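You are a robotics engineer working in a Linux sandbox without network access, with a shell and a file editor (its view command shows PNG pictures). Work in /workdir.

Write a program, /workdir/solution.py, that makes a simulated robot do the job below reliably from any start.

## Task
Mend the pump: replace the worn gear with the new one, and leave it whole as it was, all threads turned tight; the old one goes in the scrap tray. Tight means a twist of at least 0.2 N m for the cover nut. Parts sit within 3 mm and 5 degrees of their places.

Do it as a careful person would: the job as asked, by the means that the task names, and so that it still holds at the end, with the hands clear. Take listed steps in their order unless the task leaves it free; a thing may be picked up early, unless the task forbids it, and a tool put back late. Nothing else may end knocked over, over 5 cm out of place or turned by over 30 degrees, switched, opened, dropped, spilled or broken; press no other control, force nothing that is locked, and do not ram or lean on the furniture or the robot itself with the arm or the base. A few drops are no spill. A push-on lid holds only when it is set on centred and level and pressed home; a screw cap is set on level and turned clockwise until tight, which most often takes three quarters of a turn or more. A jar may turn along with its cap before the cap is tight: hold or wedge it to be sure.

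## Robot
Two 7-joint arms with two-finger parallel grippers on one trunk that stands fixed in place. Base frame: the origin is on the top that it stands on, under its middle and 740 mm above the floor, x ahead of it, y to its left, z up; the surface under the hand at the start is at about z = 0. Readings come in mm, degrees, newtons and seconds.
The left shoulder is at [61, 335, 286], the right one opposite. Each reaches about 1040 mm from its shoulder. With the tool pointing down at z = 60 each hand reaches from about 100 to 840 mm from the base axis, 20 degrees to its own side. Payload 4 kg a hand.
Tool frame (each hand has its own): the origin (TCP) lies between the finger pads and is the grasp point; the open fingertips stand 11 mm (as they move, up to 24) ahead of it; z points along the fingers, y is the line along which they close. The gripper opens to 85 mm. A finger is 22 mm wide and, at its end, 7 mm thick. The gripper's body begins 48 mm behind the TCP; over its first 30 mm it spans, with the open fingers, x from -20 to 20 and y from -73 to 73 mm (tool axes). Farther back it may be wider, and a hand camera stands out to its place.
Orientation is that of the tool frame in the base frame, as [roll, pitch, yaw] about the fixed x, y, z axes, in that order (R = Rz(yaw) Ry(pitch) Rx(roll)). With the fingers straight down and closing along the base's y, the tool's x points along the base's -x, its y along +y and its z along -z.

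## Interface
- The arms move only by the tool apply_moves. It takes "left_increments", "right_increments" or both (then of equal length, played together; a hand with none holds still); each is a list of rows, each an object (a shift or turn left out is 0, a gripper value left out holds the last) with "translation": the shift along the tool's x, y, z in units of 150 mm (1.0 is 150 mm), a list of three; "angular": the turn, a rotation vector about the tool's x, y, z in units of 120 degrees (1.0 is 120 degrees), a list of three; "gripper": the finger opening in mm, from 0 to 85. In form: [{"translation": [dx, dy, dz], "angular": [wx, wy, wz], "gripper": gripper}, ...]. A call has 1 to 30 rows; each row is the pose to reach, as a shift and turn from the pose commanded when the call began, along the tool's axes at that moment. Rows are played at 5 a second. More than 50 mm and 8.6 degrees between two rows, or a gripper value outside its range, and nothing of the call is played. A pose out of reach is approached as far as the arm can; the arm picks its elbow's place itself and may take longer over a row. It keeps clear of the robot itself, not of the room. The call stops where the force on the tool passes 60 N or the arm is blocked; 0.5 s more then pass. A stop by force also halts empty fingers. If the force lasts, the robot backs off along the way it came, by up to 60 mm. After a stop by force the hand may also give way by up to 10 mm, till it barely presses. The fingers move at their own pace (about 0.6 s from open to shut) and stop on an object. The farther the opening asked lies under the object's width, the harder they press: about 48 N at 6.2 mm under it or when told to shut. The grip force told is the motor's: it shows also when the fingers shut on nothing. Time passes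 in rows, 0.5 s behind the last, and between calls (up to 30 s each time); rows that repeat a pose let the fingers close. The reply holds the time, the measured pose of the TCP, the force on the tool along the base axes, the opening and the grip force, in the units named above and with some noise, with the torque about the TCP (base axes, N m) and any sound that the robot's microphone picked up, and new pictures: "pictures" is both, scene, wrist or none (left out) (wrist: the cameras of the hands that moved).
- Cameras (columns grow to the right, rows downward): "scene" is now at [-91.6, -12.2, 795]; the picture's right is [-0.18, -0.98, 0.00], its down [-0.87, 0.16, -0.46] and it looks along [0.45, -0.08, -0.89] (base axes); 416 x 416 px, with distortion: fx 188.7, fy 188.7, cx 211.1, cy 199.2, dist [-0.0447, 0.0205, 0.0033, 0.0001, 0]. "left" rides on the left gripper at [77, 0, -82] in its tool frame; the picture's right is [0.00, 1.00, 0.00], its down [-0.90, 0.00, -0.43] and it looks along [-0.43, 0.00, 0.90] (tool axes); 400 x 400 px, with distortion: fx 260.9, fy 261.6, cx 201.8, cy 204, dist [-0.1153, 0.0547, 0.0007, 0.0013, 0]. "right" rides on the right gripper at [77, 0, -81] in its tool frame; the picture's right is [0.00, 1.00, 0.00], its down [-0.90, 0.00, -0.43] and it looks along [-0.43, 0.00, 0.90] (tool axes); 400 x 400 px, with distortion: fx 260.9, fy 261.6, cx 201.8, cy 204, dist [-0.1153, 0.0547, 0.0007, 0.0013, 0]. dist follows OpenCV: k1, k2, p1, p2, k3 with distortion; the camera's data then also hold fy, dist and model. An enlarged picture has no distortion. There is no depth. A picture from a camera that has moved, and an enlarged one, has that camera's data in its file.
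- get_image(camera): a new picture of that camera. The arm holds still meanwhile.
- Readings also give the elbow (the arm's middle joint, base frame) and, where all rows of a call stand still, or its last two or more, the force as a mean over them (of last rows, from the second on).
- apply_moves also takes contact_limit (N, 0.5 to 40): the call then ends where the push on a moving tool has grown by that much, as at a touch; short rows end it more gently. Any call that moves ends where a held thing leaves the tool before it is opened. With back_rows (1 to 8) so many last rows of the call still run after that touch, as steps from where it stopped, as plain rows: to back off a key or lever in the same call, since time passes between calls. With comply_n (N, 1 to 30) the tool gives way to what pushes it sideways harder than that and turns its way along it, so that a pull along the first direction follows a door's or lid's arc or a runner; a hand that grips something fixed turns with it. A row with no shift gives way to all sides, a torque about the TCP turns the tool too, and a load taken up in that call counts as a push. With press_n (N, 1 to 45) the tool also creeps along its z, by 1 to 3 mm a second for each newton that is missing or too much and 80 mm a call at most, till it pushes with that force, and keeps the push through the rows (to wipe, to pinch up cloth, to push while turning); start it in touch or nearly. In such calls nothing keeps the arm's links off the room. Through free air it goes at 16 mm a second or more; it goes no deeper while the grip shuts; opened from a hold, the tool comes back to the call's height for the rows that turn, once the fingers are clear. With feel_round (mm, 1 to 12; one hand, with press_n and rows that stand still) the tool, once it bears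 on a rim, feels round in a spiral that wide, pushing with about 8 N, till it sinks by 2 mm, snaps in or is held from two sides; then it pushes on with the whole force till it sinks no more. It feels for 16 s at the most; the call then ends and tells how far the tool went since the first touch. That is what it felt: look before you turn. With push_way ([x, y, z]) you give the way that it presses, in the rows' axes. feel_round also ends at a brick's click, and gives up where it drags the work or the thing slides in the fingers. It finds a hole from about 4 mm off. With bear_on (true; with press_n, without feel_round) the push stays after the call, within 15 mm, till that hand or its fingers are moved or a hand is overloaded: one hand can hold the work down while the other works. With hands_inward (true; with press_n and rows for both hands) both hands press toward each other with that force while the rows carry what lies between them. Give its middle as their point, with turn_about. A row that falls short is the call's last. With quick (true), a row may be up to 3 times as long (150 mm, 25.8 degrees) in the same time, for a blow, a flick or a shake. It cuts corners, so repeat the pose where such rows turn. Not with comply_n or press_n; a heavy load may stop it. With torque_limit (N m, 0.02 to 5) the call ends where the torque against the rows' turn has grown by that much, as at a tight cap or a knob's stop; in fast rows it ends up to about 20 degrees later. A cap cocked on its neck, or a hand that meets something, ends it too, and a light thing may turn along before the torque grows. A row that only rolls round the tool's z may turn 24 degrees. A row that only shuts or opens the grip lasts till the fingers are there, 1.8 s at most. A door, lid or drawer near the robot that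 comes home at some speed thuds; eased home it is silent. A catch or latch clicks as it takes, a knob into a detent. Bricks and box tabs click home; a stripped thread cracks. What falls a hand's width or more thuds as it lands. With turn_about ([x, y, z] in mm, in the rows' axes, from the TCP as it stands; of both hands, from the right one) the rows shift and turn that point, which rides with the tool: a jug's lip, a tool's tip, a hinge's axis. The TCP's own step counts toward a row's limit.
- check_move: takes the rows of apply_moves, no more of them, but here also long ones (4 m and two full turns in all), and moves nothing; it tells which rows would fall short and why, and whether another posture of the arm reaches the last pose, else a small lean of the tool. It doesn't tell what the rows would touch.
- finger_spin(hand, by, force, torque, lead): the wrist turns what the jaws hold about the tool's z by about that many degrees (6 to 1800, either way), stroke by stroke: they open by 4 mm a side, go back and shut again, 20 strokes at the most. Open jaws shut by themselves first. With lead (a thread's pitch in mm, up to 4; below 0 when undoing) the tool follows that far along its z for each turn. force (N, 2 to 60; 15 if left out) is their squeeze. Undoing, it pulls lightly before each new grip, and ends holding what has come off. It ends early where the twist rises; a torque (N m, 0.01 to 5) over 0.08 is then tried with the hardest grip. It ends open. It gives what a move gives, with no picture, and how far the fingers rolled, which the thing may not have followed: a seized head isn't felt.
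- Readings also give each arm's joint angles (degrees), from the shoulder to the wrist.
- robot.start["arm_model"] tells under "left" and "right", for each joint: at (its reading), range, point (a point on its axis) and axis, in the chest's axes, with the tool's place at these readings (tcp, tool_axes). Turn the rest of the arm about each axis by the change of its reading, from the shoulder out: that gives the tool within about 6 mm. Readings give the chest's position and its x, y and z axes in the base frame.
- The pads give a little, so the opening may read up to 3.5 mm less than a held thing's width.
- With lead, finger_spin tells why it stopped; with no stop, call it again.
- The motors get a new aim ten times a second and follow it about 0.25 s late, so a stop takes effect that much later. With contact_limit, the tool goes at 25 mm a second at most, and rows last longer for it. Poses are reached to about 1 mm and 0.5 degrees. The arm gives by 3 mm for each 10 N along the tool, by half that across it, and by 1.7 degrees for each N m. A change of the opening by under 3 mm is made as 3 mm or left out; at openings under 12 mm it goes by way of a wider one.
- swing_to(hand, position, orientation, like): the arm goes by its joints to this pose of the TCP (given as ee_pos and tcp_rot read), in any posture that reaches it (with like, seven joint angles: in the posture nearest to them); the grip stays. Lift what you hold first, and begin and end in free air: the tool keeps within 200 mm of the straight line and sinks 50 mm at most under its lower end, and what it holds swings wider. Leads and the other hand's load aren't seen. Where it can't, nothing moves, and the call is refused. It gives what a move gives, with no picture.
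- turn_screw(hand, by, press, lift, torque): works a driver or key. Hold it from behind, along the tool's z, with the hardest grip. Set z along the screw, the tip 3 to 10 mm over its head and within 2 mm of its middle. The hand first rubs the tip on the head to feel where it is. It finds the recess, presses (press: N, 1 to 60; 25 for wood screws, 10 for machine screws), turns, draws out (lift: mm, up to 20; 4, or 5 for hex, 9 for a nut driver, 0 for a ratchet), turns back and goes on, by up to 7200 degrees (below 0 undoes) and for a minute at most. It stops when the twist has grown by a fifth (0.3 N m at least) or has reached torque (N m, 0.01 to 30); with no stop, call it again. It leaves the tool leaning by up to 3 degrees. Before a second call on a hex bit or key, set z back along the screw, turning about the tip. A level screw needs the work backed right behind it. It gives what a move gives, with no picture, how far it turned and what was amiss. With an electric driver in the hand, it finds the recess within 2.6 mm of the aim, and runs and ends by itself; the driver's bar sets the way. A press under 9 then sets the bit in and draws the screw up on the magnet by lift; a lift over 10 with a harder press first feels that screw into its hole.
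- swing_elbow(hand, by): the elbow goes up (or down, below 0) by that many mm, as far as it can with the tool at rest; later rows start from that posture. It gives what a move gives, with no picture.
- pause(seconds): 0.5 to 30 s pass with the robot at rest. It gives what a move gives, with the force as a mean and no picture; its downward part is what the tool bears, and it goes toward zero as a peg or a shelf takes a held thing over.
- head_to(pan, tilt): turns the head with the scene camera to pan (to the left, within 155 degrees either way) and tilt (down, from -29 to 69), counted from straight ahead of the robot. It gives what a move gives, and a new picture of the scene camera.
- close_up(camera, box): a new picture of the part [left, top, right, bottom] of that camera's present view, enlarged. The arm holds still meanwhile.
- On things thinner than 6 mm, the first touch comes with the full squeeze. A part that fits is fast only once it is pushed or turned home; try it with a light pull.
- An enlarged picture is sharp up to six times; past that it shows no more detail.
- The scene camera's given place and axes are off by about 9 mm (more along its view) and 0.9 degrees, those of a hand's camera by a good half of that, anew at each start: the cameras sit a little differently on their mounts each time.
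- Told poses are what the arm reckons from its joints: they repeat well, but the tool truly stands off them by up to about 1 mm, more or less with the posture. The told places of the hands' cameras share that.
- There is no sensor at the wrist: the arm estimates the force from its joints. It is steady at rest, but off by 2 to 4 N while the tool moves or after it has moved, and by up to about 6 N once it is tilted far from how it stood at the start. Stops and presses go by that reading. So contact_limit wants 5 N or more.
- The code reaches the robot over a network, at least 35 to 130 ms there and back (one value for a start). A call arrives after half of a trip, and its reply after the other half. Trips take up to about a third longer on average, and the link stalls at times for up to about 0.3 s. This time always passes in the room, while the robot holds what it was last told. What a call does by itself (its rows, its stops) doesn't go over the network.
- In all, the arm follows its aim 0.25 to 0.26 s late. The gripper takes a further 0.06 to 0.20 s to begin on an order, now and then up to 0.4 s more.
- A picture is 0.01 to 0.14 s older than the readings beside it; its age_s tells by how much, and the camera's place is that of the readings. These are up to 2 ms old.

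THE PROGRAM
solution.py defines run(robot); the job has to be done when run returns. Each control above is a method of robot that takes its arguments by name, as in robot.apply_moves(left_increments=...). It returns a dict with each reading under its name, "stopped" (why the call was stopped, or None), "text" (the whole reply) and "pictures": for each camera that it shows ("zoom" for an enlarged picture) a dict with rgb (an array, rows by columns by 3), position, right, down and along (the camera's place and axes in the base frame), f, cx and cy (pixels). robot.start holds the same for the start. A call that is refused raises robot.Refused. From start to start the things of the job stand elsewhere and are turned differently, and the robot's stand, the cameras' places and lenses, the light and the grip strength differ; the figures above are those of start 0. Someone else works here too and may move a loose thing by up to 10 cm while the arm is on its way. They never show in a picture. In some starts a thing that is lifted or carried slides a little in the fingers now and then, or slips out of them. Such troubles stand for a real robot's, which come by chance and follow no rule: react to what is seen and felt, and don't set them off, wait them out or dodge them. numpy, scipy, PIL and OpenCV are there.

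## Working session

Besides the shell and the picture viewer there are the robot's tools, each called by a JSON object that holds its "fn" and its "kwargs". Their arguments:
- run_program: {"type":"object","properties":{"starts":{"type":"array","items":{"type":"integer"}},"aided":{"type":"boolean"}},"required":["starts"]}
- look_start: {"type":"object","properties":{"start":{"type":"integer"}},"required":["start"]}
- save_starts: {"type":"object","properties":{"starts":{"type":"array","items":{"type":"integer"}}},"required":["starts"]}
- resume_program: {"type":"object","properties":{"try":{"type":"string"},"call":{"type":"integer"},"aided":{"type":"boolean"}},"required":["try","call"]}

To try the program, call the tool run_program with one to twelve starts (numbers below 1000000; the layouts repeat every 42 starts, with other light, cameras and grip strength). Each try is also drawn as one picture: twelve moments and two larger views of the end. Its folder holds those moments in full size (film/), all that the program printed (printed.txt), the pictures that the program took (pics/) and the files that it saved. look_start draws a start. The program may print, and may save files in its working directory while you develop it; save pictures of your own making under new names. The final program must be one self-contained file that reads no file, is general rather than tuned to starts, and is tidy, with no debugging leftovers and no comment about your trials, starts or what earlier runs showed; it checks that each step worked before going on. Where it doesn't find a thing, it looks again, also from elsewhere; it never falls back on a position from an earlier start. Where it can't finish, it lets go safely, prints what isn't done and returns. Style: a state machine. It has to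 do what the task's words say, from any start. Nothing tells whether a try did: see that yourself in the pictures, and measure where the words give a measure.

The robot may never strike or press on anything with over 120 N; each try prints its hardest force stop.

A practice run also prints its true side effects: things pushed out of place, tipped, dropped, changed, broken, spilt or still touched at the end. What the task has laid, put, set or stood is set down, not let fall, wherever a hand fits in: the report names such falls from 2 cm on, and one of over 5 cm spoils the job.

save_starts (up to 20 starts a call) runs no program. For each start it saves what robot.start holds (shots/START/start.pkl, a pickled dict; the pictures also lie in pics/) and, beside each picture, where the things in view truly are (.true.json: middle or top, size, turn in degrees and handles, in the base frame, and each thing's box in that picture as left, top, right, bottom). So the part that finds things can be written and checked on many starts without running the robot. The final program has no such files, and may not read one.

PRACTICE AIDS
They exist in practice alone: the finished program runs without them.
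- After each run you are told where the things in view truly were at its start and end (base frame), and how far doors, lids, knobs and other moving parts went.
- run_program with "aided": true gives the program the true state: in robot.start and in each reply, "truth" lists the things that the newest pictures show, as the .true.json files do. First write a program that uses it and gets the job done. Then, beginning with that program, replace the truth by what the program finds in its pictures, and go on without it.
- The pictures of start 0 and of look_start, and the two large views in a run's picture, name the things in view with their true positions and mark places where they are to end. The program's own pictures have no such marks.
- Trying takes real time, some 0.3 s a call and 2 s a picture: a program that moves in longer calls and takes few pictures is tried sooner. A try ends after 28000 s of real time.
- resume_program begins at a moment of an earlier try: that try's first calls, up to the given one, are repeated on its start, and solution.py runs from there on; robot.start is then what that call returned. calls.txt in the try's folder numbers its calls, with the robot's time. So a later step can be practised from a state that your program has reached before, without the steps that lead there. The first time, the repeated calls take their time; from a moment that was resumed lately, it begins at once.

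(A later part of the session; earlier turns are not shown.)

```bash
cd /workdir && cat src/a_geom.py src/b_shapes.py src/c_view.py
```

```text
import collections
import contextlib
import enum
import functools
import itertools
from dataclasses import dataclass, replace
from typing import Callable, Optional

import cv2
import numpy as np
from scipy.optimize import least_squares
from scipy.spatial.transform import Rotation

# ---------------------------------------------------------------------------
# Geometry. Lengths are in mm, angles in degrees; a pose is a 4 x 4 matrix.
# ---------------------------------------------------------------------------

UP = np.array([0.0, 0.0, 1.0])


def norm(v):
    return float(np.linalg.norm(v))


def wrap(angle, period=360.0):
    return (angle + period / 2) % period - period / 2


def bearing(v):
    return float(np.degrees(np.arctan2(v[1], v[0])))


def angle_between(a, b):
    return float(np.degrees(np.arctan2(norm(np.cross(a, b)), np.dot(a, b))))


def shift(x=0.0, y=0.0, z=0.0):
    pose = np.eye(4)
    pose[:3, 3] = x, y, z
    return pose


def turn(x=0.0, y=0.0, z=0.0):
    """The pose that turns by a rotation vector."""
    pose = np.eye(4)
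    pose[:3, :3] = cv2.Rodrigues(np.radians([x, y, z]))[0]
    return pose


def turn_of(pose):
    return Rotation.from_matrix(pose[:3, :3]).as_rotvec(degrees=True)


def turn_onto(a, b):
    """The least turn that brings direction a onto direction b."""
    axis = np.cross(a, b)
    if norm(axis) < 1e-9:
        axis = np.array([1.0, 0.0, 0.0])
    return turn(*(axis / norm(axis) * angle_between(a, b)))


def inverse(pose):
    return np.linalg.inv(pose)


def place(pose, points):
    return np.asarray(points, float) @ pose[:3, :3].T + pose[:3, 3]


def spot(pose):
    return pose[:3, 3].copy()


def yaw_of(pose):
    return bearing(pose[:3, 0])


def tilt_of(pose):
    return angle_between(pose[:3, 2], UP)


def flat_pose(x, y, yaw, z=0.0):
    return shift(x, y, z) @ turn(z=yaw)


def circle(radius, x=0.0, y=0.0, corners=24):
    angles = np.arange(corners) * 2 * np.pi / corners
    return np.c_[x + radius * np.cos(angles), y + radius * np.sin(angles)]


def rectangle(x0, x1, y0, y1):
    return np.array([[x0, y0], [x1, y0], [x1, y1], [x0, y1]], float)


def at_height(points, z):
    return np.c_[points, np.full(len(points), float(z))]


class Solid:
    """A convex prism, kept as its corners and as the planes that bound it."""

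    def __init__(self, corners, normals, offsets):
        self.corners, self.normals, self.offsets = corners, normals, offsets
        self.low, self.high = corners.min(0), corners.max(0)

    @classmethod
    def prism(cls, outline, z0, z1):
        sides = np.roll(outline, -1, 0) - outline
        normals = np.c_[sides[:, 1], -sides[:, 0]] / np.linalg.norm(sides, axis=1)[:, None]
        return cls(np.r_[at_height(outline, z0), at_height(outline, z1)],
                   np.r_[at_height(normals, 0), [UP, -UP]],
                   np.r_[(normals * outline).sum(1), z1, -z0])

    @classmethod
    def bar(cls, outline, x0, x1):
        """A prism along x, from its outline in y and z."""
        return cls.prism(np.array(outline, float), x0, x1).moved(turn(z=90) @ turn(x=90))

    def moved(self, pose):
        normals = self.normals @ pose[:3, :3].T
        return Solid(place(pose, self.corners), normals, self.offsets + normals @ pose[:3, 3])

    def clears(self, other, margin):
        """Whether a face of either solid keeps the other one off by the margin."""
        return ((self.low - other.high).max() > margin or (other.low - self.high).max() > margin
                or (other.corners @ self.normals.T - self.offsets).min(0).max() > margin
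                or (self.corners @ other.normals.T - other.offsets).min(0).max() > margin)

    def holds(self, points, margin):
        return (points @ self.normals.T - self.offsets).max(1) < margin

    def hides(self, points, eye, skin=0.15):
        """Which points cannot be seen from the eye."""
        height = points @ self.normals.T - self.offsets + skin
        slope = (eye - points) @ self.normals.T
        slope[np.abs(slope) < 1e-9] = 1e-9
        crossing = -height / slope
        enter = np.where(slope < 0, crossing, 0).max(1).clip(0)
        leave = np.where(slope > 0, crossing, 1).min(1).clip(None, 1)
        return enter < leave


class Shape:
    """A thing's solid parts and the edges by which it is known in a picture."""

    def __init__(self, spacing):
        self.spacing = spacing
        self.solids, self.barrels = [], []
        self.points, self.tangents = np.zeros((0, 3)), np.zeros((0, 3))

    def edge(self, a, b):
        a, b = np.asarray(a, float), np.asarray(b, float)
        count = max(1, round(norm(b - a) / self.spacing))
        steps = (np.arange(count)[:, None] + 0.5) / count
        self.points = np.r_[self.points, a + (b - a) * steps]
        self.tangents = np.r_[self.tangents, np.tile((b - a) / norm(b - a), (count, 1))]

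    def outline(self, corners, z):
        for a, b in zip(corners, np.roll(corners, -1, 0)):
            self.edge([*a, z], [*b, z])

    def ring(self, radius, z, x=0.0, y=0.0):
        count = max(10, round(2 * np.pi * radius / self.spacing))
        unit = circle(1.0, corners=count)
        self.points = np.r_[self.points, at_height(unit * radius + [x, y], z)]
        self.tangents = np.r_[self.tangents, at_height(unit[:, ::-1] * [-1, 1], 0)]

    def block(self, corners, z0, z1, edges=()):
        self.solids.append(Solid.prism(corners, z0, z1))
        for z in edges:
            self.outline(corners, z)

    def cylinder(self, radius, z0, z1, x=0.0, y=0.0, edges=()):
        self.solids.append(Solid.prism(circle(radius, x, y), z0, z1))
        if edges:
            self.barrels.append((np.array([x, y]), radius, z0, z1))
        for z in edges:
            self.ring(radius, z, x, y)

    def add(self, other, pose):
        """Adds another shape that stands upright at a pose."""
        self.solids += other.solids_at(pose)
        self.points = np.r_[self.points, place(pose, other.points)]
        self.tangents = np.r_[self.tangents, other.tangents @ pose[:3, :3].T]
        self.barrels += [(place(pose, [*middle, 0])[:2], radius, z0 + pose[2, 3], z1 + pose[2, 3])
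                         for middle, radius, z0, z1 in other.barrels]
        return self

    def solids_at(self, pose):
        return [solid.moved(pose) for solid in self.solids]

    def corners_at(self, pose):
        return place(pose, np.concatenate([solid.corners for solid in self.solids]))

    def seen_edges(self, pose, eye, others=()):
        """Edge points and their tangents, in the shape's frame, that an eye can see."""
        own_eye = place(inverse(pose), eye)
        points, tangents = [self.points], [self.tangents]
        for middle, radius, z0, z1 in self.barrels:
            way = own_eye[:2] - middle
            if norm(way) > 1.5 * radius:
                spread = np.degrees(np.arccos(radius / norm(way)))
                for angle in np.radians(bearing(way) + np.array([spread, -spread])):
                    side = middle + radius * np.array([np.cos(angle), np.sin(angle)])
                    for z in np.arange(z0 + 1, z1 - 0.5, self.spacing):
                        points.append([[*side, z]])
                        tangents.append([UP])
        points, tangents = np.concatenate(points), np.concatenate(tangents)
        seen = np.ones(len(points), bool)
        for solid in self.solids:
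            seen &= ~solid.hides(points, own_eye)
        for solid in others:
            seen &= ~solid.hides(place(pose, points), eye, skin=-0.7)
        return points[seen], tangents[seen]


# ---------------------------------------------------------------------------
# Shapes. Each stands on z = 0; the pump's x runs through its studs.
# ---------------------------------------------------------------------------

PLATE = rectangle(-89.5, 89.5, -69.7, 49.6)
PLATE_TOP, HOUSING_TOP, STUD_TOP = 8.0, 50.9, 76.0
STUDS, POCKETS = (-46.0, 46.0), (-15.25, 15.25)
GEAR_SEAT, NUT_SEAT, THREAD_START = 25.5, 60.0, 66.0
TOOTH_ANGLE, THREAD_PITCH = 36.0, 1.0
TRAY_FLOOR, TRAY_RIM, TRAY_INSIDE = 4.0, 30.0, (60.0, 50.0)


def pump_shape():
    shape = Shape(4.0)
    shape.block(PLATE, 0, PLATE_TOP, edges=[0, PLATE_TOP])
    shape.outline(rectangle(-75.4, 75.4, -67.4, -51), PLATE_TOP)
    shape.block(rectangle(-58, 58, -26, 26), PLATE_TOP, HOUSING_TOP - 1, edges=[PLATE_TOP, HOUSING_TOP])
    shape.block(rectangle(-11, 11, -48, 48), 18, 42)
    for x in STUDS:
        shape.cylinder(3, HOUSING_TOP, STUD_TOP, x)
    for x in POCKETS:
        shape.edge([x - 3, 19.3, HOUSING_TOP], [x + 3, 19.3, HOUSING_TOP])
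        shape.edge([x - 3, -19.3, HOUSING_TOP], [x + 3, -19.3, HOUSING_TOP])
    return shape


def gear_shape():
    """The gear has a stub below and a long shaft above; one tooth points along x."""
    shape = Shape(1.5)
    shape.cylinder(6, 0, 12, edges=[1])
    shape.cylinder(11.3, 12, 25.4)
    shape.cylinder(6, 25.4, 42, edges=[42])
    shape.ring(5, 43)
    tooth = np.array([[11, -1.6], [15.1, -2.1], [17.9, -0.7], [17.9, 0.7], [15.1, 2.1], [11, 1.6]])
    teeth = [tooth @ turn(z=angle)[:2, :2].T for angle in np.arange(0, 360, TOOTH_ANGLE)]
    for corners in teeth:
        shape.block(corners, 12, 25.4)
        for corner in corners[2:4]:
            shape.edge([*corner, 12], [*corner, 25.4])
    for z in (12, 25.4):
        shape.outline(np.concatenate(teeth), z)
    return shape


def toothless_gear_shape():
    shape = Shape(1.5)
    shape.cylinder(6, 0, 43)
    shape.cylinder(17, 12, 25.4)
    return shape


def nut_shape():
    shape = Shape(1.5)
    shape.cylinder(7.3, 0, 16.5, edges=[0])
    shape.cylinder(13.3, 16.5, 27, edges=[16.5, 27])
    for z in (0, 27):
        shape.ring(3.4, z)
    return shape


def cover_shape():
    shape = Shape(2.5)
    shape.block(rectangle(-58, 58, -26, 26), 0, 9.1, edges=[0, 9.1])
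    shape.block(rectangle(-29, 29, -14, 14), 9.1, 20, edges=[9.1, 20])
    shape.block(rectangle(-25, 25, -10, 10), 20, 22)
    for stud, pocket in zip(STUDS, POCKETS):
        shape.ring(3.4, 9.1, stud)
        shape.ring(4.7, 0, stud)
        shape.ring(7.5, 0, pocket)
    return shape


def tray_shape():
    shape = Shape(4.0)
    x, y = TRAY_INSIDE
    shape.block(rectangle(-x - 1.5, x + 1.5, -y - 2.5, y + 2.5), 0, TRAY_FLOOR)
    for quarter, (out, along) in enumerate([(x, y), (y, x)] * 2):
        wall = Shape(shape.spacing)
        wall.block(rectangle(out, out + 4.6, -along - 4.6, along + 4.6), TRAY_FLOOR, TRAY_RIM)
        wall.edge([out + 4.6, 3 - along, TRAY_RIM], [out + 4.6, along - 3, TRAY_RIM])
        wall.edge([out + 2, 6 - along, 0], [out + 2, along - 6, 0])
        shape.add(wall, turn(z=90 * quarter))
    return shape


def on_leaflet(across, up):
    """A point of the leaflet's leaning face, by its shares of the width and the height."""
    return np.array([420.0 * (across - 0.5), -96.0 + 151.0 * up, 258.0 * up])


def leaflet_shape():
    shape = Shape(16.0)
    shape.solids.append(Solid.bar([[-96, 0], [96, 0], [57, 262]], -210, 210))
    for up in (0.0, 0.46, 0.9, 1.0):
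        shape.edge(on_leaflet(0, up), on_leaflet(1, up))
    for across in (0, 1):
        shape.edge(on_leaflet(across, 0), on_leaflet(across, 1))
    for across in (0.26, 0.5, 0.74):
        shape.edge(on_leaflet(across, 0.46), on_leaflet(across, 0.9))
    return shape


PUMP, GEAR, TOOTHLESS_GEAR, NUT = pump_shape(), gear_shape(), toothless_gear_shape(), nut_shape()
COVER, TRAY, LEAFLET = cover_shape(), tray_shape(), leaflet_shape()
LEAFLET_PICTURES = Solid.bar([[-75, 35], [91, 35], [57, 262]], -210, 210)
CLOSED_PUMP = (pump_shape().add(COVER, shift(z=HOUSING_TOP))
               .add(NUT, shift(STUDS[0], 0, NUT_SEAT)).add(NUT, shift(STUDS[1], 0, NUT_SEAT)))

WRIST_BEHIND_TOOL, FINGER_SOLIDS = 309.5, 6


def fingertips(gap):
    """How far ahead of the TCP the fingertips stand."""
    return 22.5 - 11.5 * (gap / 85.0) ** 2


@functools.lru_cache(maxsize=None)
def hand_shape(gap):
    """The hand in the tool's frame, from the fingertips back to the wrist."""
    shape = Shape(1.0)
    inner, tip = gap / 2, fingertips(gap)
    pad = Solid.bar([[inner, tip - 38], [inner + 8, tip - 38], [inner + 8, tip], [inner, tip]], -11, 11)
    back = Solid.bar([[inner + 6, tip - 40], [inner + 22, tip - 40], [inner + 13, tip - 12],
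                      [inner + 6, tip - 5]], -9, 9)
    links = Solid.bar([[8, -62], [62, -75], [inner + 26, tip - 46], [inner + 4, tip - 38]], -18, 18)
    shape.solids = [solid.moved(turn(z=angle)) for solid in (pad, back, links) for angle in (0, 180)]
    shape.block(rectangle(-20, 20, -45, 45), -80, -48)
    shape.cylinder(48, -WRIST_BEHIND_TOOL - 50, -80)
    shape.block(rectangle(30, 92, -45, 45), -180, -84)
    return shape


# ---------------------------------------------------------------------------
# Pictures
# ---------------------------------------------------------------------------

def told_pose(picture):
    """The camera's pose as the robot tells it: x right, y down, z along the view."""
    pose = shift(*picture["position"])
    axes = np.stack([picture["right"], picture["down"], picture["along"]], 1)
    pose[:3, :3] = Rotation.from_matrix(axes).as_matrix()
    return pose


class Lens:
    def __init__(self, picture):
        self.focal = np.array([picture["f"], picture.get("fy", picture["f"])], float)
        self.centre = np.array([picture["cx"], picture["cy"]], float)
        self.dist = np.array(picture.get("dist", np.zeros(5)), float)
        self.size = np.array(picture["rgb"].shape[1::-1])

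    def project(self, points):
        """Pixels of points given in the camera's frame."""
        depth = np.maximum(points[..., 2], 1.0)
        x, y = points[..., 0] / depth, points[..., 1] / depth
        if self.dist.any():
            k1, k2, p1, p2, k3 = self.dist
            r2 = np.minimum(x * x + y * y, 4.0)
            gain = 1 + r2 * (k1 + r2 * (k2 + r2 * k3))
            x, y = (x * gain + 2 * p1 * x * y + p2 * (r2 + 2 * x * x),
                    y * gain + 2 * p2 * x * y + p1 * (r2 + 2 * y * y))
        return np.stack([x, y], -1) * self.focal + self.centre

    def ray(self, pixels):
        ways = np.ones((*pixels.shape[:-1], 3))
        ways[..., :2] = (pixels - self.centre) / self.focal
        for _ in range(8):
            ways[..., :2] += (pixels - self.project(ways * 100)) / self.focal
        return ways / np.linalg.norm(ways, axis=-1, keepdims=True)

    def shows(self, pixels, margin=2):
        return ((pixels >= margin) & (pixels <= self.size - 1 - margin)).all(-1)


def sample(image, pixels):
    """The image's values at these pixels; 0 outside."""
    flat = np.asarray(pixels, np.float32).reshape(-1, 2)
    count, width = len(flat), 1024
    grid = np.r_[flat, np.zeros((-count % width or width, 2), np.float32)].reshape(-1, width, 2)
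    values = cv2.remap(image, grid, None, cv2.INTER_LINEAR, borderMode=cv2.BORDER_CONSTANT)
    values = values.reshape(grid.size // 2, *image.shape[2:])[:count]
    return values.reshape(pixels.shape[:-1] + image.shape[2:])


def ramp(values, low, high):
    return np.clip((values - low) / (high - low), 0, 1).astype(np.float32)


def log_colours(rgb, blur):
    """Brightness, green over blue, and red over green; the last two do not change in a shadow."""
    logs = np.log(cv2.GaussianBlur(rgb.astype(np.float32), (0, 0), blur) + 8)
    red, green, blue = np.moveaxis(logs, 2, 0)
    return np.dstack([(red + green + blue) / 3, green - blue, red - green])


def table_colour_in(rgb):
    """The commonest light colour of a picture of the table."""
    colours = log_colours(rgb[::2, ::2], 1.0).reshape(-1, 3)
    return np.median(colours[colours[:, 0] >= np.median(colours[:, 0])], 0)


class View:
    """A picture with its camera's pose, which may be off by the doubt. Colours count from the table's."""

    def __init__(self, picture, told, correction, doubt, table_colour, hand=()):
        self.rgb, self.lens, self.doubt = picture["rgb"], Lens(picture), doubt
        self.told, self.table_colour, self.hand = told, table_colour, list(hand)
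        self.correct(correction)
        self.smooth = cv2.GaussianBlur(self.rgb.astype(np.float32), (0, 0), 0.8)
        self.level = cv2.GaussianBlur(self.smooth.mean(2), (0, 0), 6) + 30
        self.light, self.ochre, self.red = cv2.split(log_colours(self.rgb, 1.0) - np.float32(table_colour))

    def correct(self, correction):
        self.pose = self.told @ correction
        self.into_camera = inverse(self.pose)
        self.eye = spot(self.pose)

    def project(self, points):
        return self.lens.project(place(self.into_camera, points))

    def ray(self, pixels):
        return self.lens.ray(np.asarray(pixels, float)) @ self.pose[:3, :3].T

    def on_level(self, pixels, z):
        ways = self.ray(pixels)
        return self.eye + ways * (z - self.eye[2]) / np.minimum(ways[..., 2:], -1e-3)

    def pixels_per_mm(self, point):
        return self.lens.focal[0] / max(place(self.into_camera, point)[2], 1.0)

    def silhouette(self, solids):
        mask = np.zeros(self.light.shape, np.uint8)
        for solid in solids:
            pixels = np.clip(self.project(solid.corners), -2000, 2000)
            hull = cv2.convexHull(np.round(pixels * 16).astype(np.int32))
            cv2.fillConvexPoly(mask, hull, 1, shift=4)
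        return mask

    def sees(self, points, solids):
        """Which points are in the picture and not behind the hand or these solids."""
        seen = self.lens.shows(self.project(points), 4)
        for solid in [*self.hand, *solids]:
            seen &= ~solid.hides(points, self.eye, skin=-self.doubt)
        return seen

    def edge_field(self, blur, known):
        """Each pixel's edge strength, as a vector at twice the angle of the edge's normal; none on known solids."""
        rim = 2 * int(0.3 * self.doubt + 3) + 1
        blind = cv2.dilate(self.silhouette([*self.hand, *known]), np.ones((rim, rim), np.uint8))
        gx, gy = (cv2.Sobel(self.smooth, cv2.CV_32F, *order) / 8 for order in ((1, 0), (0, 1)))
        xx, yy, xy = (gx * gx).mean(2), (gy * gy).mean(2), (gx * gy).mean(2)
        strength = 1 - np.exp(-np.maximum(np.sqrt(xx + yy) / self.level - 0.006, 0) / 0.025)
        strength *= (1 - blind) / (xx + yy + 1e-6)
        return cv2.GaussianBlur(np.dstack([(xx - yy) * strength, 2 * xy * strength]), (0, 0), blur)

    def crossings(self, points, tangents):
        """For edge points: their pixels, and the direction across each edge."""
        pixels = self.project(points)
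        along = self.project(points + 0.5 * tangents) - pixels
        along /= np.linalg.norm(along, axis=-1, keepdims=True) + 1e-9
        return pixels, along[..., ::-1] * [-1, 1]

    def contrast(self, pixels, across, step=1.0):
        """How much the colour changes across an edge at these pixels."""
        change = sample(self.smooth, pixels + step * across) - sample(self.smooth, pixels - step * across)
        grey = change.mean(-1, keepdims=True)
        size = np.sqrt((grey ** 2).sum(-1) + 1.5 * ((change - grey) ** 2).sum(-1))
        return size / np.maximum(sample(self.level, pixels), 30) * self.lens.shows(pixels)

    def nearest_edges(self, pixels, across, reach):
        """The offset to the likeliest edge across each pixel, and its strength from 0 to 1."""
        offsets = np.arange(-np.ceil(reach) - 1, np.ceil(reach) + 1.1, 0.5)
        line = pixels[:, None] + across[:, None] * offsets[:, None]
        along = across[:, None, ::-1] * [1.0, -1.0]
        profile = sum(self.contrast(line + k * along, across[:, None]) for k in (-1.5, 0, 1.5)) / 3
        middle, before, after = profile[:, 1:-1], profile[:, :-2], profile[:, 2:]
        strength = 1 - np.exp(-np.maximum(middle - 0.015, 0) / 0.08)
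        peaks = (middle >= before) & (middle > after)
        merit = peaks * strength * (1 + middle) * np.exp(-0.5 * (offsets[1:-1] / (0.6 * reach)) ** 2)
        best = (np.arange(len(pixels)), merit.argmax(1))
        bend = before[best] - 2 * middle[best] + after[best]
        fine = 0.25 * (before[best] - after[best]) / np.minimum(bend, -1e-6)
        return offsets[1:-1][best[1]] + fine.clip(-0.5, 0.5), strength[best] * peaks[best]


def fit_edges(shape, views, pose_for, start, spread, reaches, others=()):
    """Adjusts numbers till the shape's edges lie on edges of the pictures.

    pose_for(numbers, view) gives the shape's pose; spread is how far each number may be
    expected to lie from its start; reaches is how far edges are sought, in mm, round by round.
    Returns the numbers and the share of the visible edges that was found.
    """
    start, spread = np.array(start, float), np.array(spread, float)
    numbers, share = start.copy(), 0.0
    for reach in reaches:
        slopes, misses, weights, found = [], [], [], []
        for view in views:
            pose = pose_for(numbers, view)
            points, tangents = shape.seen_edges(pose, view.eye, [*view.hand, *others])
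            pixels, across = view.crossings(place(pose, points), tangents @ pose[:3, :3].T)
            inside = view.lens.shows(pixels, 4)
            if inside.sum() < 24:
                continue
            points, pixels, across = points[inside], pixels[inside], across[inside]
            reach_px = max(2.0, reach * view.pixels_per_mm(place(pose, points).mean(0)))
            miss, strength = view.nearest_edges(pixels, across, reach_px)
            slope = [((view.project(place(pose_for(numbers + 0.01 * step, view), points)) - pixels)
                      * across).sum(1) / 0.01 for step in np.eye(len(numbers))]
            slopes.append(np.stack(slope, 1) / reach_px)
            misses.append(miss / reach_px)
            weights.append(strength)
            found.append(ramp(strength, 0.1, 0.4) * (np.abs(miss) < 0.6 * reach_px))
        if not slopes:
            return numbers, 0.0
        slopes, misses, weights = np.concatenate(slopes), np.concatenate(misses), np.concatenate(weights)
        step = np.zeros(len(numbers))
        for width in (1.0, 0.5, 0.25, 0.25):
            trust = weights / (1 + ((misses - slopes @ step) / width) ** 2) ** 2
            step = np.linalg.solve((slopes.T * trust) @ slopes + np.diag(spread ** -2.0),
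                                   (slopes.T * trust) @ misses + (start - numbers) / spread ** 2)
        numbers += step
        share = float(np.concatenate(found).mean())
    return numbers, share


def nudge(numbers):
    """The pose for three shifts and three turns."""
    return shift(*numbers[:3]) @ turn(*numbers[3:6])
```

```bash
cd /workdir && cat src/d_find.py src/e_arm.py
```

```text
# ---------------------------------------------------------------------------
# Finding things in pictures
# ---------------------------------------------------------------------------

COARSE_REACHES, FINE_REACHES = (6, 4, 3, 2, 1.3, 0.9, 0.6), (3, 2, 1.3, 0.9, 0.6)
SWAY = (0.6, 0.6, 0.3)                              # how far two views of one thing may disagree
SIGHT_SPREAD = (0.5, 0.5, 0.75, 0.15, 0.15, 0.15)   # how far the pump's pose from one view may be off
MOUNT_SPREAD = (4.0, 4.0, 8.0, 0.3, 0.3, 0.3)       # how far a hand's camera may sit off its told place


def scarlet(view):
    return ramp(view.red, 0.3, 0.48) * (1 - ramp(view.ochre, 0.11, 0.2))


def rust(view):
    return ramp(view.ochre, 0.08, 0.16) * ramp(view.red - 0.42 * view.ochre, 0.03, 0.1)


def brass(view):
    return (ramp(view.ochre, 0.08, 0.19) * ramp(view.red, -0.12, -0.04)
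            * (1 - ramp(view.red - 0.45 * view.ochre, 0.06, 0.16)))


def blobs(view, tint, z, least, most, known=()):
    """Patches of a tint whose areas in mm2 fit, as (point at height z, mask), largest first."""
    mask = (tint(view) > 0.5).astype(np.uint8)
    pixels = np.argwhere(mask)[:, ::-1]
    mask[pixels[:, 1], pixels[:, 0]] = view.sees(view.on_level(pixels, z), known)
    count, labels, stats, middles = cv2.connectedComponentsWithStats(
        cv2.morphologyEx(mask, cv2.MORPH_CLOSE, np.ones((3, 3), np.uint8)))
    found = []
    for label in range(1, count):
        point = view.on_level(middles[label], z)
        area = stats[label, cv2.CC_STAT_AREA] / view.pixels_per_mm(point) ** 2
        if least < area < most and stats[label, cv2.CC_STAT_AREA] >= 6 and norm(point) < 1100:
            found.append((point, labels == label))
    return sorted(found, key=lambda blob: -blob[1].sum())


def grid(half_x, half_y, step):
    """Points of the level z = 0 round the origin."""
    xs, ys = (np.arange(-(half // step), half // step + 1) * step for half in (half_x, half_y))
    return np.array([[x, y, 0.0] for x in xs for y in ys])


def sweep(shape, view, poses, reach, step, others=(), keep=3, known=()):
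    """Shifts the shape about each pose; the best placings as (score, pose), best first."""
    field = view.edge_field(max(0.6, 0.45 * step * view.pixels_per_mm(spot(poses[0]))), known)
    offsets, scored = grid(reach, reach, step), []
    for pose in poses:
        points, tangents = shape.seen_edges(pose, view.eye, others)
        if len(points) < 12:
            continue
        few = np.linspace(0, len(points) - 1, min(len(points), 90)).astype(int)
        points = place(pose, points[few])
        x, y = view.crossings(points, tangents[few] @ pose[:3, :3].T)[1].T
        found = sample(field, view.project(points + offsets[:, None]))
        scores = (found * np.c_[x * x - y * y, 2 * x * y]).sum(2).mean(1)
        scored += [(scores[k], shift(*offsets[k]) @ pose) for k in np.argsort(-scores)[:2]]
    best = []
    for score, pose in sorted(scored, key=lambda item: -item[0]):
        if len(best) < keep and all(norm(spot(pose) - spot(other)) > 2.5 * step
                                    or norm(turn_of(inverse(pose) @ other)) > 15 for _, other in best):
            best.append((score, pose))
    return best


def fit_pose(shape, views, pose, spread, reaches, others=()):
    """Refines a pose by shifts and turns in its own frame; gives it with the share of edges found."""
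    def pose_for(numbers, view):
        sway = numbers[6:] if view is views[0] else -numbers[6:]
        return shift(*sway) @ pose @ nudge(numbers)

    spread = [*spread, *SWAY] if len(views) > 1 else spread
    numbers, share = fit_edges(shape, views, pose_for, np.zeros(len(spread)), spread, reaches, others)
    return pose @ nudge(numbers), share


def merit_of(fit):
    return fit[1]


def on_table(shift_by, turn_by):
    """The spread for a thing that stands level at a known height."""
    return [shift_by, shift_by, 1e-3, 1e-3, 1e-3, turn_by]


def find_standing(shape, view, near, yaws, reach, step, others=()):
    """The best fit of a thing that stands on the level of a point, within reach of that point."""
    poses = [shift(*near) @ turn(z=yaw) for yaw in yaws]
    fits = [fit_pose(shape, [view], pose, on_table(3 * step, 10), step * np.array([2, 1.5, 1, 0.6, 0.4]), others)
            for _, pose in sweep(shape, view, poses, reach, step, others)]
    return max(fits, key=merit_of, default=(None, 0.0))


def find_afloat(shape, view, pose):
    """The pose at which a standing thing seems to be to a camera whose place is not yet known."""
    along = (view.eye - spot(pose)) / norm(view.eye - spot(pose))
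    poses = [shift(*(along * closer)) @ pose @ turn(z=yaw) for closer in range(-30, 31, 10) for yaw in (-4, 0, 4)]
    fits = [fit_pose(shape, [view], seed, [8, 8, 15, 1.5, 1.5, 3], (6, *COARSE_REACHES))
            for _, seed in sweep(shape, view, poses, 45, 3, keep=4)]
    return max(fits, key=merit_of, default=(None, 0.0))


def find_leaflet(view):
    found = []
    for middle in grid(300, 400, 200) + [500, 0, 0]:
        facing = bearing(middle - view.eye) - 90
        found += sweep(LEAFLET, view, [flat_pose(*middle[:2], facing + yaw) for yaw in range(-80, 81, 5)], 100, 12, keep=1)
    score, pose = max(found, key=lambda item: item[0], default=(0.0, None))
    return fit_pose(LEAFLET, [view], pose, on_table(30, 10), (20, 12, 8))[0] if score > 0.2 else None


def find_pump(view, known):
    """The closed pump, known by its two brass nuts and then by its edges; or None."""
    nuts = [point for point, _ in blobs(view, brass, NUT_SEAT + 20, 250, 1500, known)]
    fits = []
    for a, b in itertools.permutations(nuts, 2):
        if abs(norm(b - a) - (STUDS[1] - STUDS[0])) < 14:
            fits.append(find_standing(CLOSED_PUMP, view, (a + b) / 2 * [1, 1, 0], bearing(b - a) + np.array([-4, 0, 4]), 12, 3))
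    pose, share = max(fits, key=merit_of, default=(None, 0.0))
    return pose if share > 0.5 else None


def coloured(kind, views, pose, others):
    """Whether the thing's colour shows just inside its edges, from 0 to 1."""
    if kind.tint is None:
        return 1.0
    middle, tints = kind.body.corners_at(np.eye(4)).mean(0), []
    for view in views:
        points, _ = kind.shape.seen_edges(pose, view.eye, [*view.hand, *others])
        pixels = view.project(place(pose, middle + 0.88 * (points - middle)))
        tints.append(sample(kind.tint(view), pixels[view.lens.shows(pixels)]))
    tints = np.concatenate(tints)
    return float(ramp(tints.mean(), 0.15, 0.6)) if len(tints) else 0.0


def mounting(views, poses):
    """A camera's error (six numbers) and a standing thing's x, y and yaw, from its poses in several views."""
    def misses(numbers):
        offs = [inverse(flat_pose(*numbers[6:])) @ view.told @ nudge(numbers[:6]) @ view.into_camera @ pose
                for view, pose in zip(views, poses)]
        return np.r_[np.ravel([np.r_[spot(off), turn_of(off)] / SIGHT_SPREAD for off in offs]),
                     numbers[:6] / MOUNT_SPREAD]

    return least_squares(misses, np.r_[np.zeros(6), poses[0][:2, 3], yaw_of(poses[0])]).x


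def crossing_of(views, pixels):
    """The point nearest to the rays through these pixels."""
    sides = [np.eye(3) - np.outer(way, way) for way in map(View.ray, views, pixels)]
    return np.linalg.lstsq(sum(sides), sum(side @ view.eye for side, view in zip(sides, views)), rcond=None)[0]


def middle_of(mask):
    moments = cv2.moments(mask, True)
    return np.array([moments["m10"], moments["m01"]]) / moments["m00"]


def overlap(view, mask, solids):
    """How well the solids' silhouette matches a mask, from 0 to 1."""
    drawn = view.silhouette(solids)
    return np.count_nonzero(drawn & mask) / max(np.count_nonzero(drawn | mask), 1)


def left_out(kind, views, pose):
    """How much of the thing's colour shows just outside its silhouette, as a share of that."""
    if kind.tint is None:
        return 0.0
    shares = []
    for view in views:
        drawn = view.silhouette(kind.body.solids_at(pose))
        off = cv2.distanceTransform(1 - drawn, cv2.DIST_L2, 3) / view.pixels_per_mm(spot(pose))
        shares.append(kind.tint(view)[(off > 1.5) & (off < 8)].sum() / max(drawn.sum(), 1))
    return float(np.mean(shares))


def lying_poses(kind, views, masks):
    """Poses of a round thing whose silhouettes match the masks: one for each way to rest, and some more."""
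    masks = [cv2.morphologyEx(mask.astype(np.uint8), cv2.MORPH_CLOSE, cv2.getStructuringElement(
        cv2.MORPH_ELLIPSE, (31, 31))) for mask in masks]
    target = crossing_of(views, [middle_of(mask) for mask in masks])
    middle = kind.body.corners_at(np.eye(4)).mean(0)

    def best_for(tilt):
        scored = []
        for yaw in np.linspace(0, 360, 1 + int(29 * np.sin(np.radians(tilt))), endpoint=False):
            pose = shift(*target) @ turn(z=yaw) @ turn(y=tilt) @ shift(*-middle)
            drawn = [view.silhouette(kind.body.solids_at(pose)) for view in views]
            if all(mask.any() for mask in drawn):
                pose = shift(*(target - crossing_of(views, map(middle_of, drawn)))) @ pose
                solids = kind.body.solids_at(pose)
                scored.append((sum(overlap(*pair, solids) for pair in zip(views, masks)), pose))
        return max(scored, key=lambda item: item[0], default=(0.0, shift(*target)))

    leaning = sorted(map(best_for, range(10, 180, 15)), key=lambda item: -item[0])
    return [pose for _, pose in [*map(best_for, kind.rests), *leaning[:3]]]


def shaken(kind, pose):
    """Poses a little higher or lower than this one, and leaning a little otherwise."""
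    middle = kind.body.corners_at(pose).mean(0)
    return [shift(*middle) @ shift(z=rise) @ turn(x, y) @ shift(*-middle) @ pose
            for rise in (-4, 4) for x, y in ((12, 0), (-12, 0), (0, 12), (0, -12))]


def standing_on(level, kind, pose):
    """The pose moved up or down till the thing's lowest corner is on the level."""
    return shift(z=level - kind.body.corners_at(pose)[:, 2].min()) @ pose


def resting_poses(kind, view, point, levels, attitudes, keep):
    """For each level and attitude, the poses near a point that match a view's edges best."""
    found = []
    for level, attitude in itertools.product(levels, attitudes):
        upright = abs(attitude[2, 2]) > 0.999
        pose = standing_on(level, kind, attitude)
        poses = [flat_pose(*point[:2], yaw) @ pose for yaw in (range(0, 180, 4) if upright else range(0, 360, 8))]
        found += sweep(kind.shape, view, poses, *((45, 3) if upright else (60, 4)), keep=keep)
    return [pose for _, pose in found]


def outlines(kind, view, known):
    """Points of the table at which a flat thing's edges seem to be, whichever side is up."""
    middle = view.on_level(view.lens.size * [0.5, 0.4], 0)
    reach = min(0.7 * view.lens.size[0] / view.pixels_per_mm(middle), 300)
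    poses = [flat_pose(*middle[:2], yaw) @ standing_on(0, kind, turn(x=roll))
             for yaw in range(0, 180, 6) for roll in (0, 180)]
    points = []
    for score, pose in sweep(kind.shape, view, poses, reach, max(4.0, reach / 45), keep=20, known=known):
        point = kind.body.corners_at(pose).mean(0)
        if (score > 0.19 and all(norm(point - other) > kind.radius for other in points)
                and not any(solid.holds(point[None] * [1, 1, 0], 2.0)[0] for solid in known)):
            points.append(point)
    return points[:2]


def clutter(view):
    """For each pixel, how far the picture round it is from plain table; plain under 1."""
    grey = cv2.GaussianBlur(view.light, (0, 0), 0.8)
    steps = cv2.morphologyEx(grey, cv2.MORPH_GRADIENT, np.ones((5, 5), np.uint8))
    return np.maximum.reduce([steps / 0.16, (np.abs(view.ochre) + np.abs(view.red)) / 0.2, -view.light / 0.9])


def strangers(views, middle, radius, known):
    """Points of the air round a thing at which all views show something that is not known."""
    points = np.concatenate([grid(110, 110, 5) + [*middle[:2], z] for z in (10, 25, 40)])
    points = points[np.linalg.norm((points - middle)[:, :2], axis=1) > radius + 3]
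    for view in views:
        filled = cv2.morphologyEx(clutter(view), cv2.MORPH_CLOSE, np.ones((15, 15), np.uint8))
        pixels = view.project(points)
        points = points[view.sees(view.on_level(pixels, 0), known) & (sample(filled, pixels) > 1)]
    return points


# ---------------------------------------------------------------------------
# The robot
# ---------------------------------------------------------------------------

FINGERS_DOWN = turn(x=180)
UPPER_ARM, FOREARM = 421.0, 314.0
WRIST_SPAN = (252.0, 722.0)
MOST_TWIST, MOST_WRIST_BEND = 160.0, 110.0
ROW_STEP, ROW_TURN, ROW_ROLL, MOST_ROWS = 36.0, 7.5, 23.5, 30
TRAVEL_HEIGHTS = (0.0, 160.0, 220.0, 300.0, 390.0)


class Setback(Exception):
    """A step did not come out as it should."""


class Link:
    """Passes calls to the robot and keeps its newest readings."""

    def __init__(self, robot):
        self.robot, self.start, self.readings = robot, robot.start, dict(robot.start)

    def call(self, name, **arguments):
        try:
            reply = getattr(self.robot, name)(**arguments)
        except self.robot.Refused as refusal:
            raise Setback(f"{name} was refused: {refusal}") from refusal
        self.readings.update(reply)
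        return reply


def between(start, goal, share):
    pose = start @ turn(*(share * turn_of(inverse(start) @ goal)))
    pose[:3, 3] += share * (spot(goal) - spot(start))
    return pose


def rows_between(start, goal, step=ROW_STEP):
    return max(norm(spot(goal) - spot(start)) / step, norm(turn_of(inverse(start) @ goal)) / ROW_TURN)


def line(start, goal, step=ROW_STEP):
    count = int(np.ceil(rows_between(start, goal, step) - 1e-6))
    return [between(start, goal, (k + 1) / count) for k in range(count)]


def raised(pose, height):
    return shift(z=max(0.0, height - pose[2, 3])) @ pose


def lean_of(pose):
    return 180.0 - tilt_of(pose)


def strain_of(pose):
    """The cost of the hand's lean."""
    return lean_of(pose) + 3 * max(0.0, lean_of(pose) - 48)


class Arm:
    """One arm: where it can go, how it gets there, and what it holds."""

    def __init__(self, link, side):
        self.link, self.side = link, side
        self.outward = 1.0 if side == "left" else -1.0
        first, second = link.start["arm_model"][side]["point"][:2]
        self.shoulder = np.add([*first[:2], second[2]], link.start["chest position"])
        self.aim = self.pose
        self.held, self.hold, self.held_width = None, np.eye(4), 0.0

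    def reading(self, name):
        return self.link.readings[f"{self.side}_{name}"]

    @property
    def pose(self):
        pose = shift(*self.reading("ee_pos"))
        pose[:3, :3] = Rotation.from_euler("xyz", self.reading("tcp_rot"), degrees=True).as_matrix()
        return pose

    @property
    def gap(self):
        return float(self.reading("finger_gap"))

    def polar(self, pose):
        """The wrist's radius and azimuth, the TCP's height, the hand's twist and its two leans."""
        out = place(pose, [0, 0, -WRIST_BEHIND_TOOL]) - self.shoulder
        seen_along = turn(z=-bearing(out)) @ pose
        lean = turn_onto(-UP, seen_along[:3, 2])
        twist = yaw_of(inverse(lean) @ seen_along)
        return np.array([norm(out[:2]), bearing(out), pose[2, 3], twist, *turn_of(lean)[:2]])

    def from_polar(self, radius, azimuth, height, twist, lean_x=0.0, lean_y=0.0):
        pose = (shift(*self.shoulder) @ turn(z=azimuth) @ shift(radius) @ turn(lean_x, lean_y)
                @ turn(z=twist) @ FINGERS_DOWN @ shift(z=WRIST_BEHIND_TOOL))
        pose[2, 3] = height
        return pose

    def twist(self):
        """The present twist, counted the way that the last joint is wound."""
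        wound = -self.outward * self.reading("joint angles")[6]
        return wound + wrap(self.polar(self.aim)[3] - wound)

    def is_wound_up(self):
        """Whether the first joint faces away from the wrist, which soon brings it to its end."""
        return abs(wrap(self.reading("joint angles")[0] + self.outward * self.polar(self.aim)[1])) > 100

    def unwind(self):
        """Changes to the plain posture, with the elbow up, for the hand's present pose."""
        _, azimuth, _, twist, _, _ = self.polar(self.aim)
        self.link.call("swing_to", hand=self.side, position=self.reading("ee_pos"), orientation=self.reading("tcp_rot"),
                       like=[-self.outward * azimuth, 20, 0, 80, 0, 80, -self.outward * twist])
        self.aim = self.pose
        self.mind_load(None)

    def in_reach(self, pose):
        out = place(pose, [0, 0, -WRIST_BEHIND_TOOL]) - self.shoulder
        span = norm(out)
        if not WRIST_SPAN[0] < span < WRIST_SPAN[1]:
            return False
        droop = np.degrees(np.arccos((span ** 2 + FOREARM ** 2 - UPPER_ARM ** 2) / (2 * span * FOREARM)))
        forearm = (turn(z=bearing(out)) @ turn(y=angle_between(out, UP) + droop))[:3, 2]
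        return angle_between(forearm, pose[:3, 2]) < MOST_WRIST_BEND and abs(self.polar(pose)[3]) < MOST_TWIST

    def effort(self, pose):
        """A measure of how long the way to a pose is and how awkward the pose."""
        radius, _, _, twist, _, _ = self.polar(pose)
        stretch = max(0.0, 290 - radius, radius - 660)
        return (0.1 * norm(spot(pose) - spot(self.aim)) + 0.2 * abs(twist - self.twist())
                + 0.5 * max(0.0, abs(twist) - 110) + 0.3 * stretch + strain_of(pose))

    def is_clear(self, pose, gap, obstacles, margin, load=()):
        solids = [solid.moved(pose) for solid in [*hand_shape(round(gap)).solids, *load]]
        return all(solid.low[2] > margin and all(solid.clears(other, margin) for other in obstacles)
                   for solid in solids)

    def arc(self, start, goal):
        """Poses from start to goal that go round the shoulder."""
        first, last = self.polar(start), self.polar(goal)
        first[3] = self.twist()

        def poses(count):
            return [self.from_polar(*values) for values in np.linspace(first, last, count + 1)]

        rough = poses(8)
        return poses(int(np.ceil(8 * max(map(rows_between, rough, rough[1:])) + 1e-6)))[1:]

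    def route(self, goal, gap, obstacles):
        """The lowest clear way to the goal, or None."""
        load = self.held.kind.body.solids_at(self.hold) if self.held else ()
        gap = self.gap if self.held else max(gap, self.gap)
        for height in TRAVEL_HEIGHTS:
            start, end = raised(self.aim, height), raised(goal, height)
            poses = self.arc(start, end) + line(end, goal)
            if all(self.is_clear(pose, gap, obstacles, 8.0, load) for pose in poses[::-1]):
                return line(self.aim, start) + poses
        return None

    def rows(self, poses, gap=None):
        rows, last = [], np.zeros(3)
        for pose in poses:
            step = inverse(self.aim) @ pose
            short = turn_of(step)
            long = short * (1 - 360 / max(norm(short), 1e-9))
            last = min((short, long), key=lambda way: norm(way - last))
            rows.append({"translation": (spot(step) / 150).tolist(), "angular": (last / 120).tolist()})
            if gap is not None:
                rows[-1]["gripper"] = float(gap)
        return {f"{self.side}_increments": rows}

    def can_follow(self, poses):
        few = poses[::-int(np.ceil(len(poses) / MOST_ROWS))][::-1]
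        return f"{self.side} hand would fall short" not in self.link.call("check_move", **self.rows(few))

    def play(self, poses, gap=None, **limits):
        """Plays poses as rows; tells why they were cut short, or None."""
        for first in range(0, len(poses), MOST_ROWS):
            some = poses[first:first + MOST_ROWS]
            reply = self.link.call("apply_moves", **self.rows(some, gap), **limits)
            why = reply["stopped"] or ("out of reach" if "out of reach" in reply["text"] else None)
            self.aim = self.pose if why or "press_n" in limits else some[-1]
            self.mind_load(why)
            if why:
                return why
        return None

    def mind_load(self, why):
        part = self.held
        if part:
            part.pose = self.pose @ self.hold
            if self.gap < self.held_width - 5 or "left the tool" in (why or ""):
                self.held, part.sure = None, False
                raise Setback(f"the {part.kind.name} left the fingers")

    def travel(self, poses, gap=None):
        """Moves through free air."""
        why = self.play(poses or [self.aim], gap)
        if why:
            raise Setback(f"the {self.side} arm fell short: {why}")
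        far_off = norm(spot(self.pose) - spot(self.aim)) > 3
        self.aim = between(self.aim, self.pose, 1.0 if far_off else 0.3)

    def slide(self, goal, gap=None):
        self.travel(line(self.aim, goal), gap)

    def feel_to(self, goal, force):
        """Goes straight toward the goal till it touches; tells how far it stayed short."""
        start = self.aim
        way = spot(goal) - spot(start)
        why = self.play(line(start, goal, 6.0), contact_limit=force)
        share = (spot(self.pose) - spot(start)) @ way / max(way @ way, 1e-6)
        if why and "row's line" in why:
            self.aim = between(start, goal, share)
        return (1 - share) * norm(way)

    def rolled(self, angle, rise=0.0):
        """Poses that turn the hand about its own axis, anticlockwise from above, while it rises."""
        count = max(1, int(np.ceil(abs(angle) / ROW_ROLL)))
        return [self.aim @ shift(z=-rise * k / count) @ turn(z=-angle * k / count) for k in range(1, count + 1)]

    def set_gap(self, gap):
        self.play([self.aim], gap)

    def grip(self, width):
        self.set_gap(0)
        if not width - 4.5 < self.gap < width + 3:
            raise Setback(f"the fingers shut at {self.gap:.0f} mm, not at {width:.0f} mm")

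    def take_hold(self, part, width):
        self.grip(width)
        self.held, self.hold, self.held_width = part, inverse(self.pose) @ part.pose, width

    def let_go(self, gap):
        self.held = None
        self.set_gap(gap)


class Camera:
    """The scene camera, or the one on an arm's hand."""

    def __init__(self, link, arm=None):
        self.link, self.arm = link, arm
        self.name = arm.side if arm else "scene"
        self.correction, self.colours = np.eye(4), []
        if arm:
            self.mount = inverse(arm.pose) @ told_pose(link.start["pictures"][arm.side])
            self.calibrated = False

    def view_of(self, picture):
        told, fingers = told_pose(picture), []
        if self.arm:
            told[:3, 3] = place(self.arm.pose, spot(self.mount))
            fingers = hand_shape(round(self.arm.gap)).solids_at(self.arm.pose)[:FINGER_SOLIDS]
        return View(picture, told, self.correction, 3.0 if self.arm else 25.0, np.median(self.colours, 0), fingers)

    def shoot(self):
        picture = self.link.call("get_image", camera=self.name)["pictures"][self.name]
        self.colours.append(table_colour_in(picture["rgb"]))
        return self.view_of(picture)

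    def close_up(self, view, point, radius):
        """An enlarged picture round a point of the present view."""
        size = view.lens.size.min()
        half = int(np.clip(radius * view.pixels_per_mm(point), size / 12, size / 2))
        left, top = np.clip(view.project(point) - half, 0, size - 2 * half).astype(int).tolist()
        reply = self.link.call("close_up", camera=self.name, box=[left, top, left + 2 * half, top + 2 * half])
        return self.view_of(reply["pictures"]["zoom"])
```

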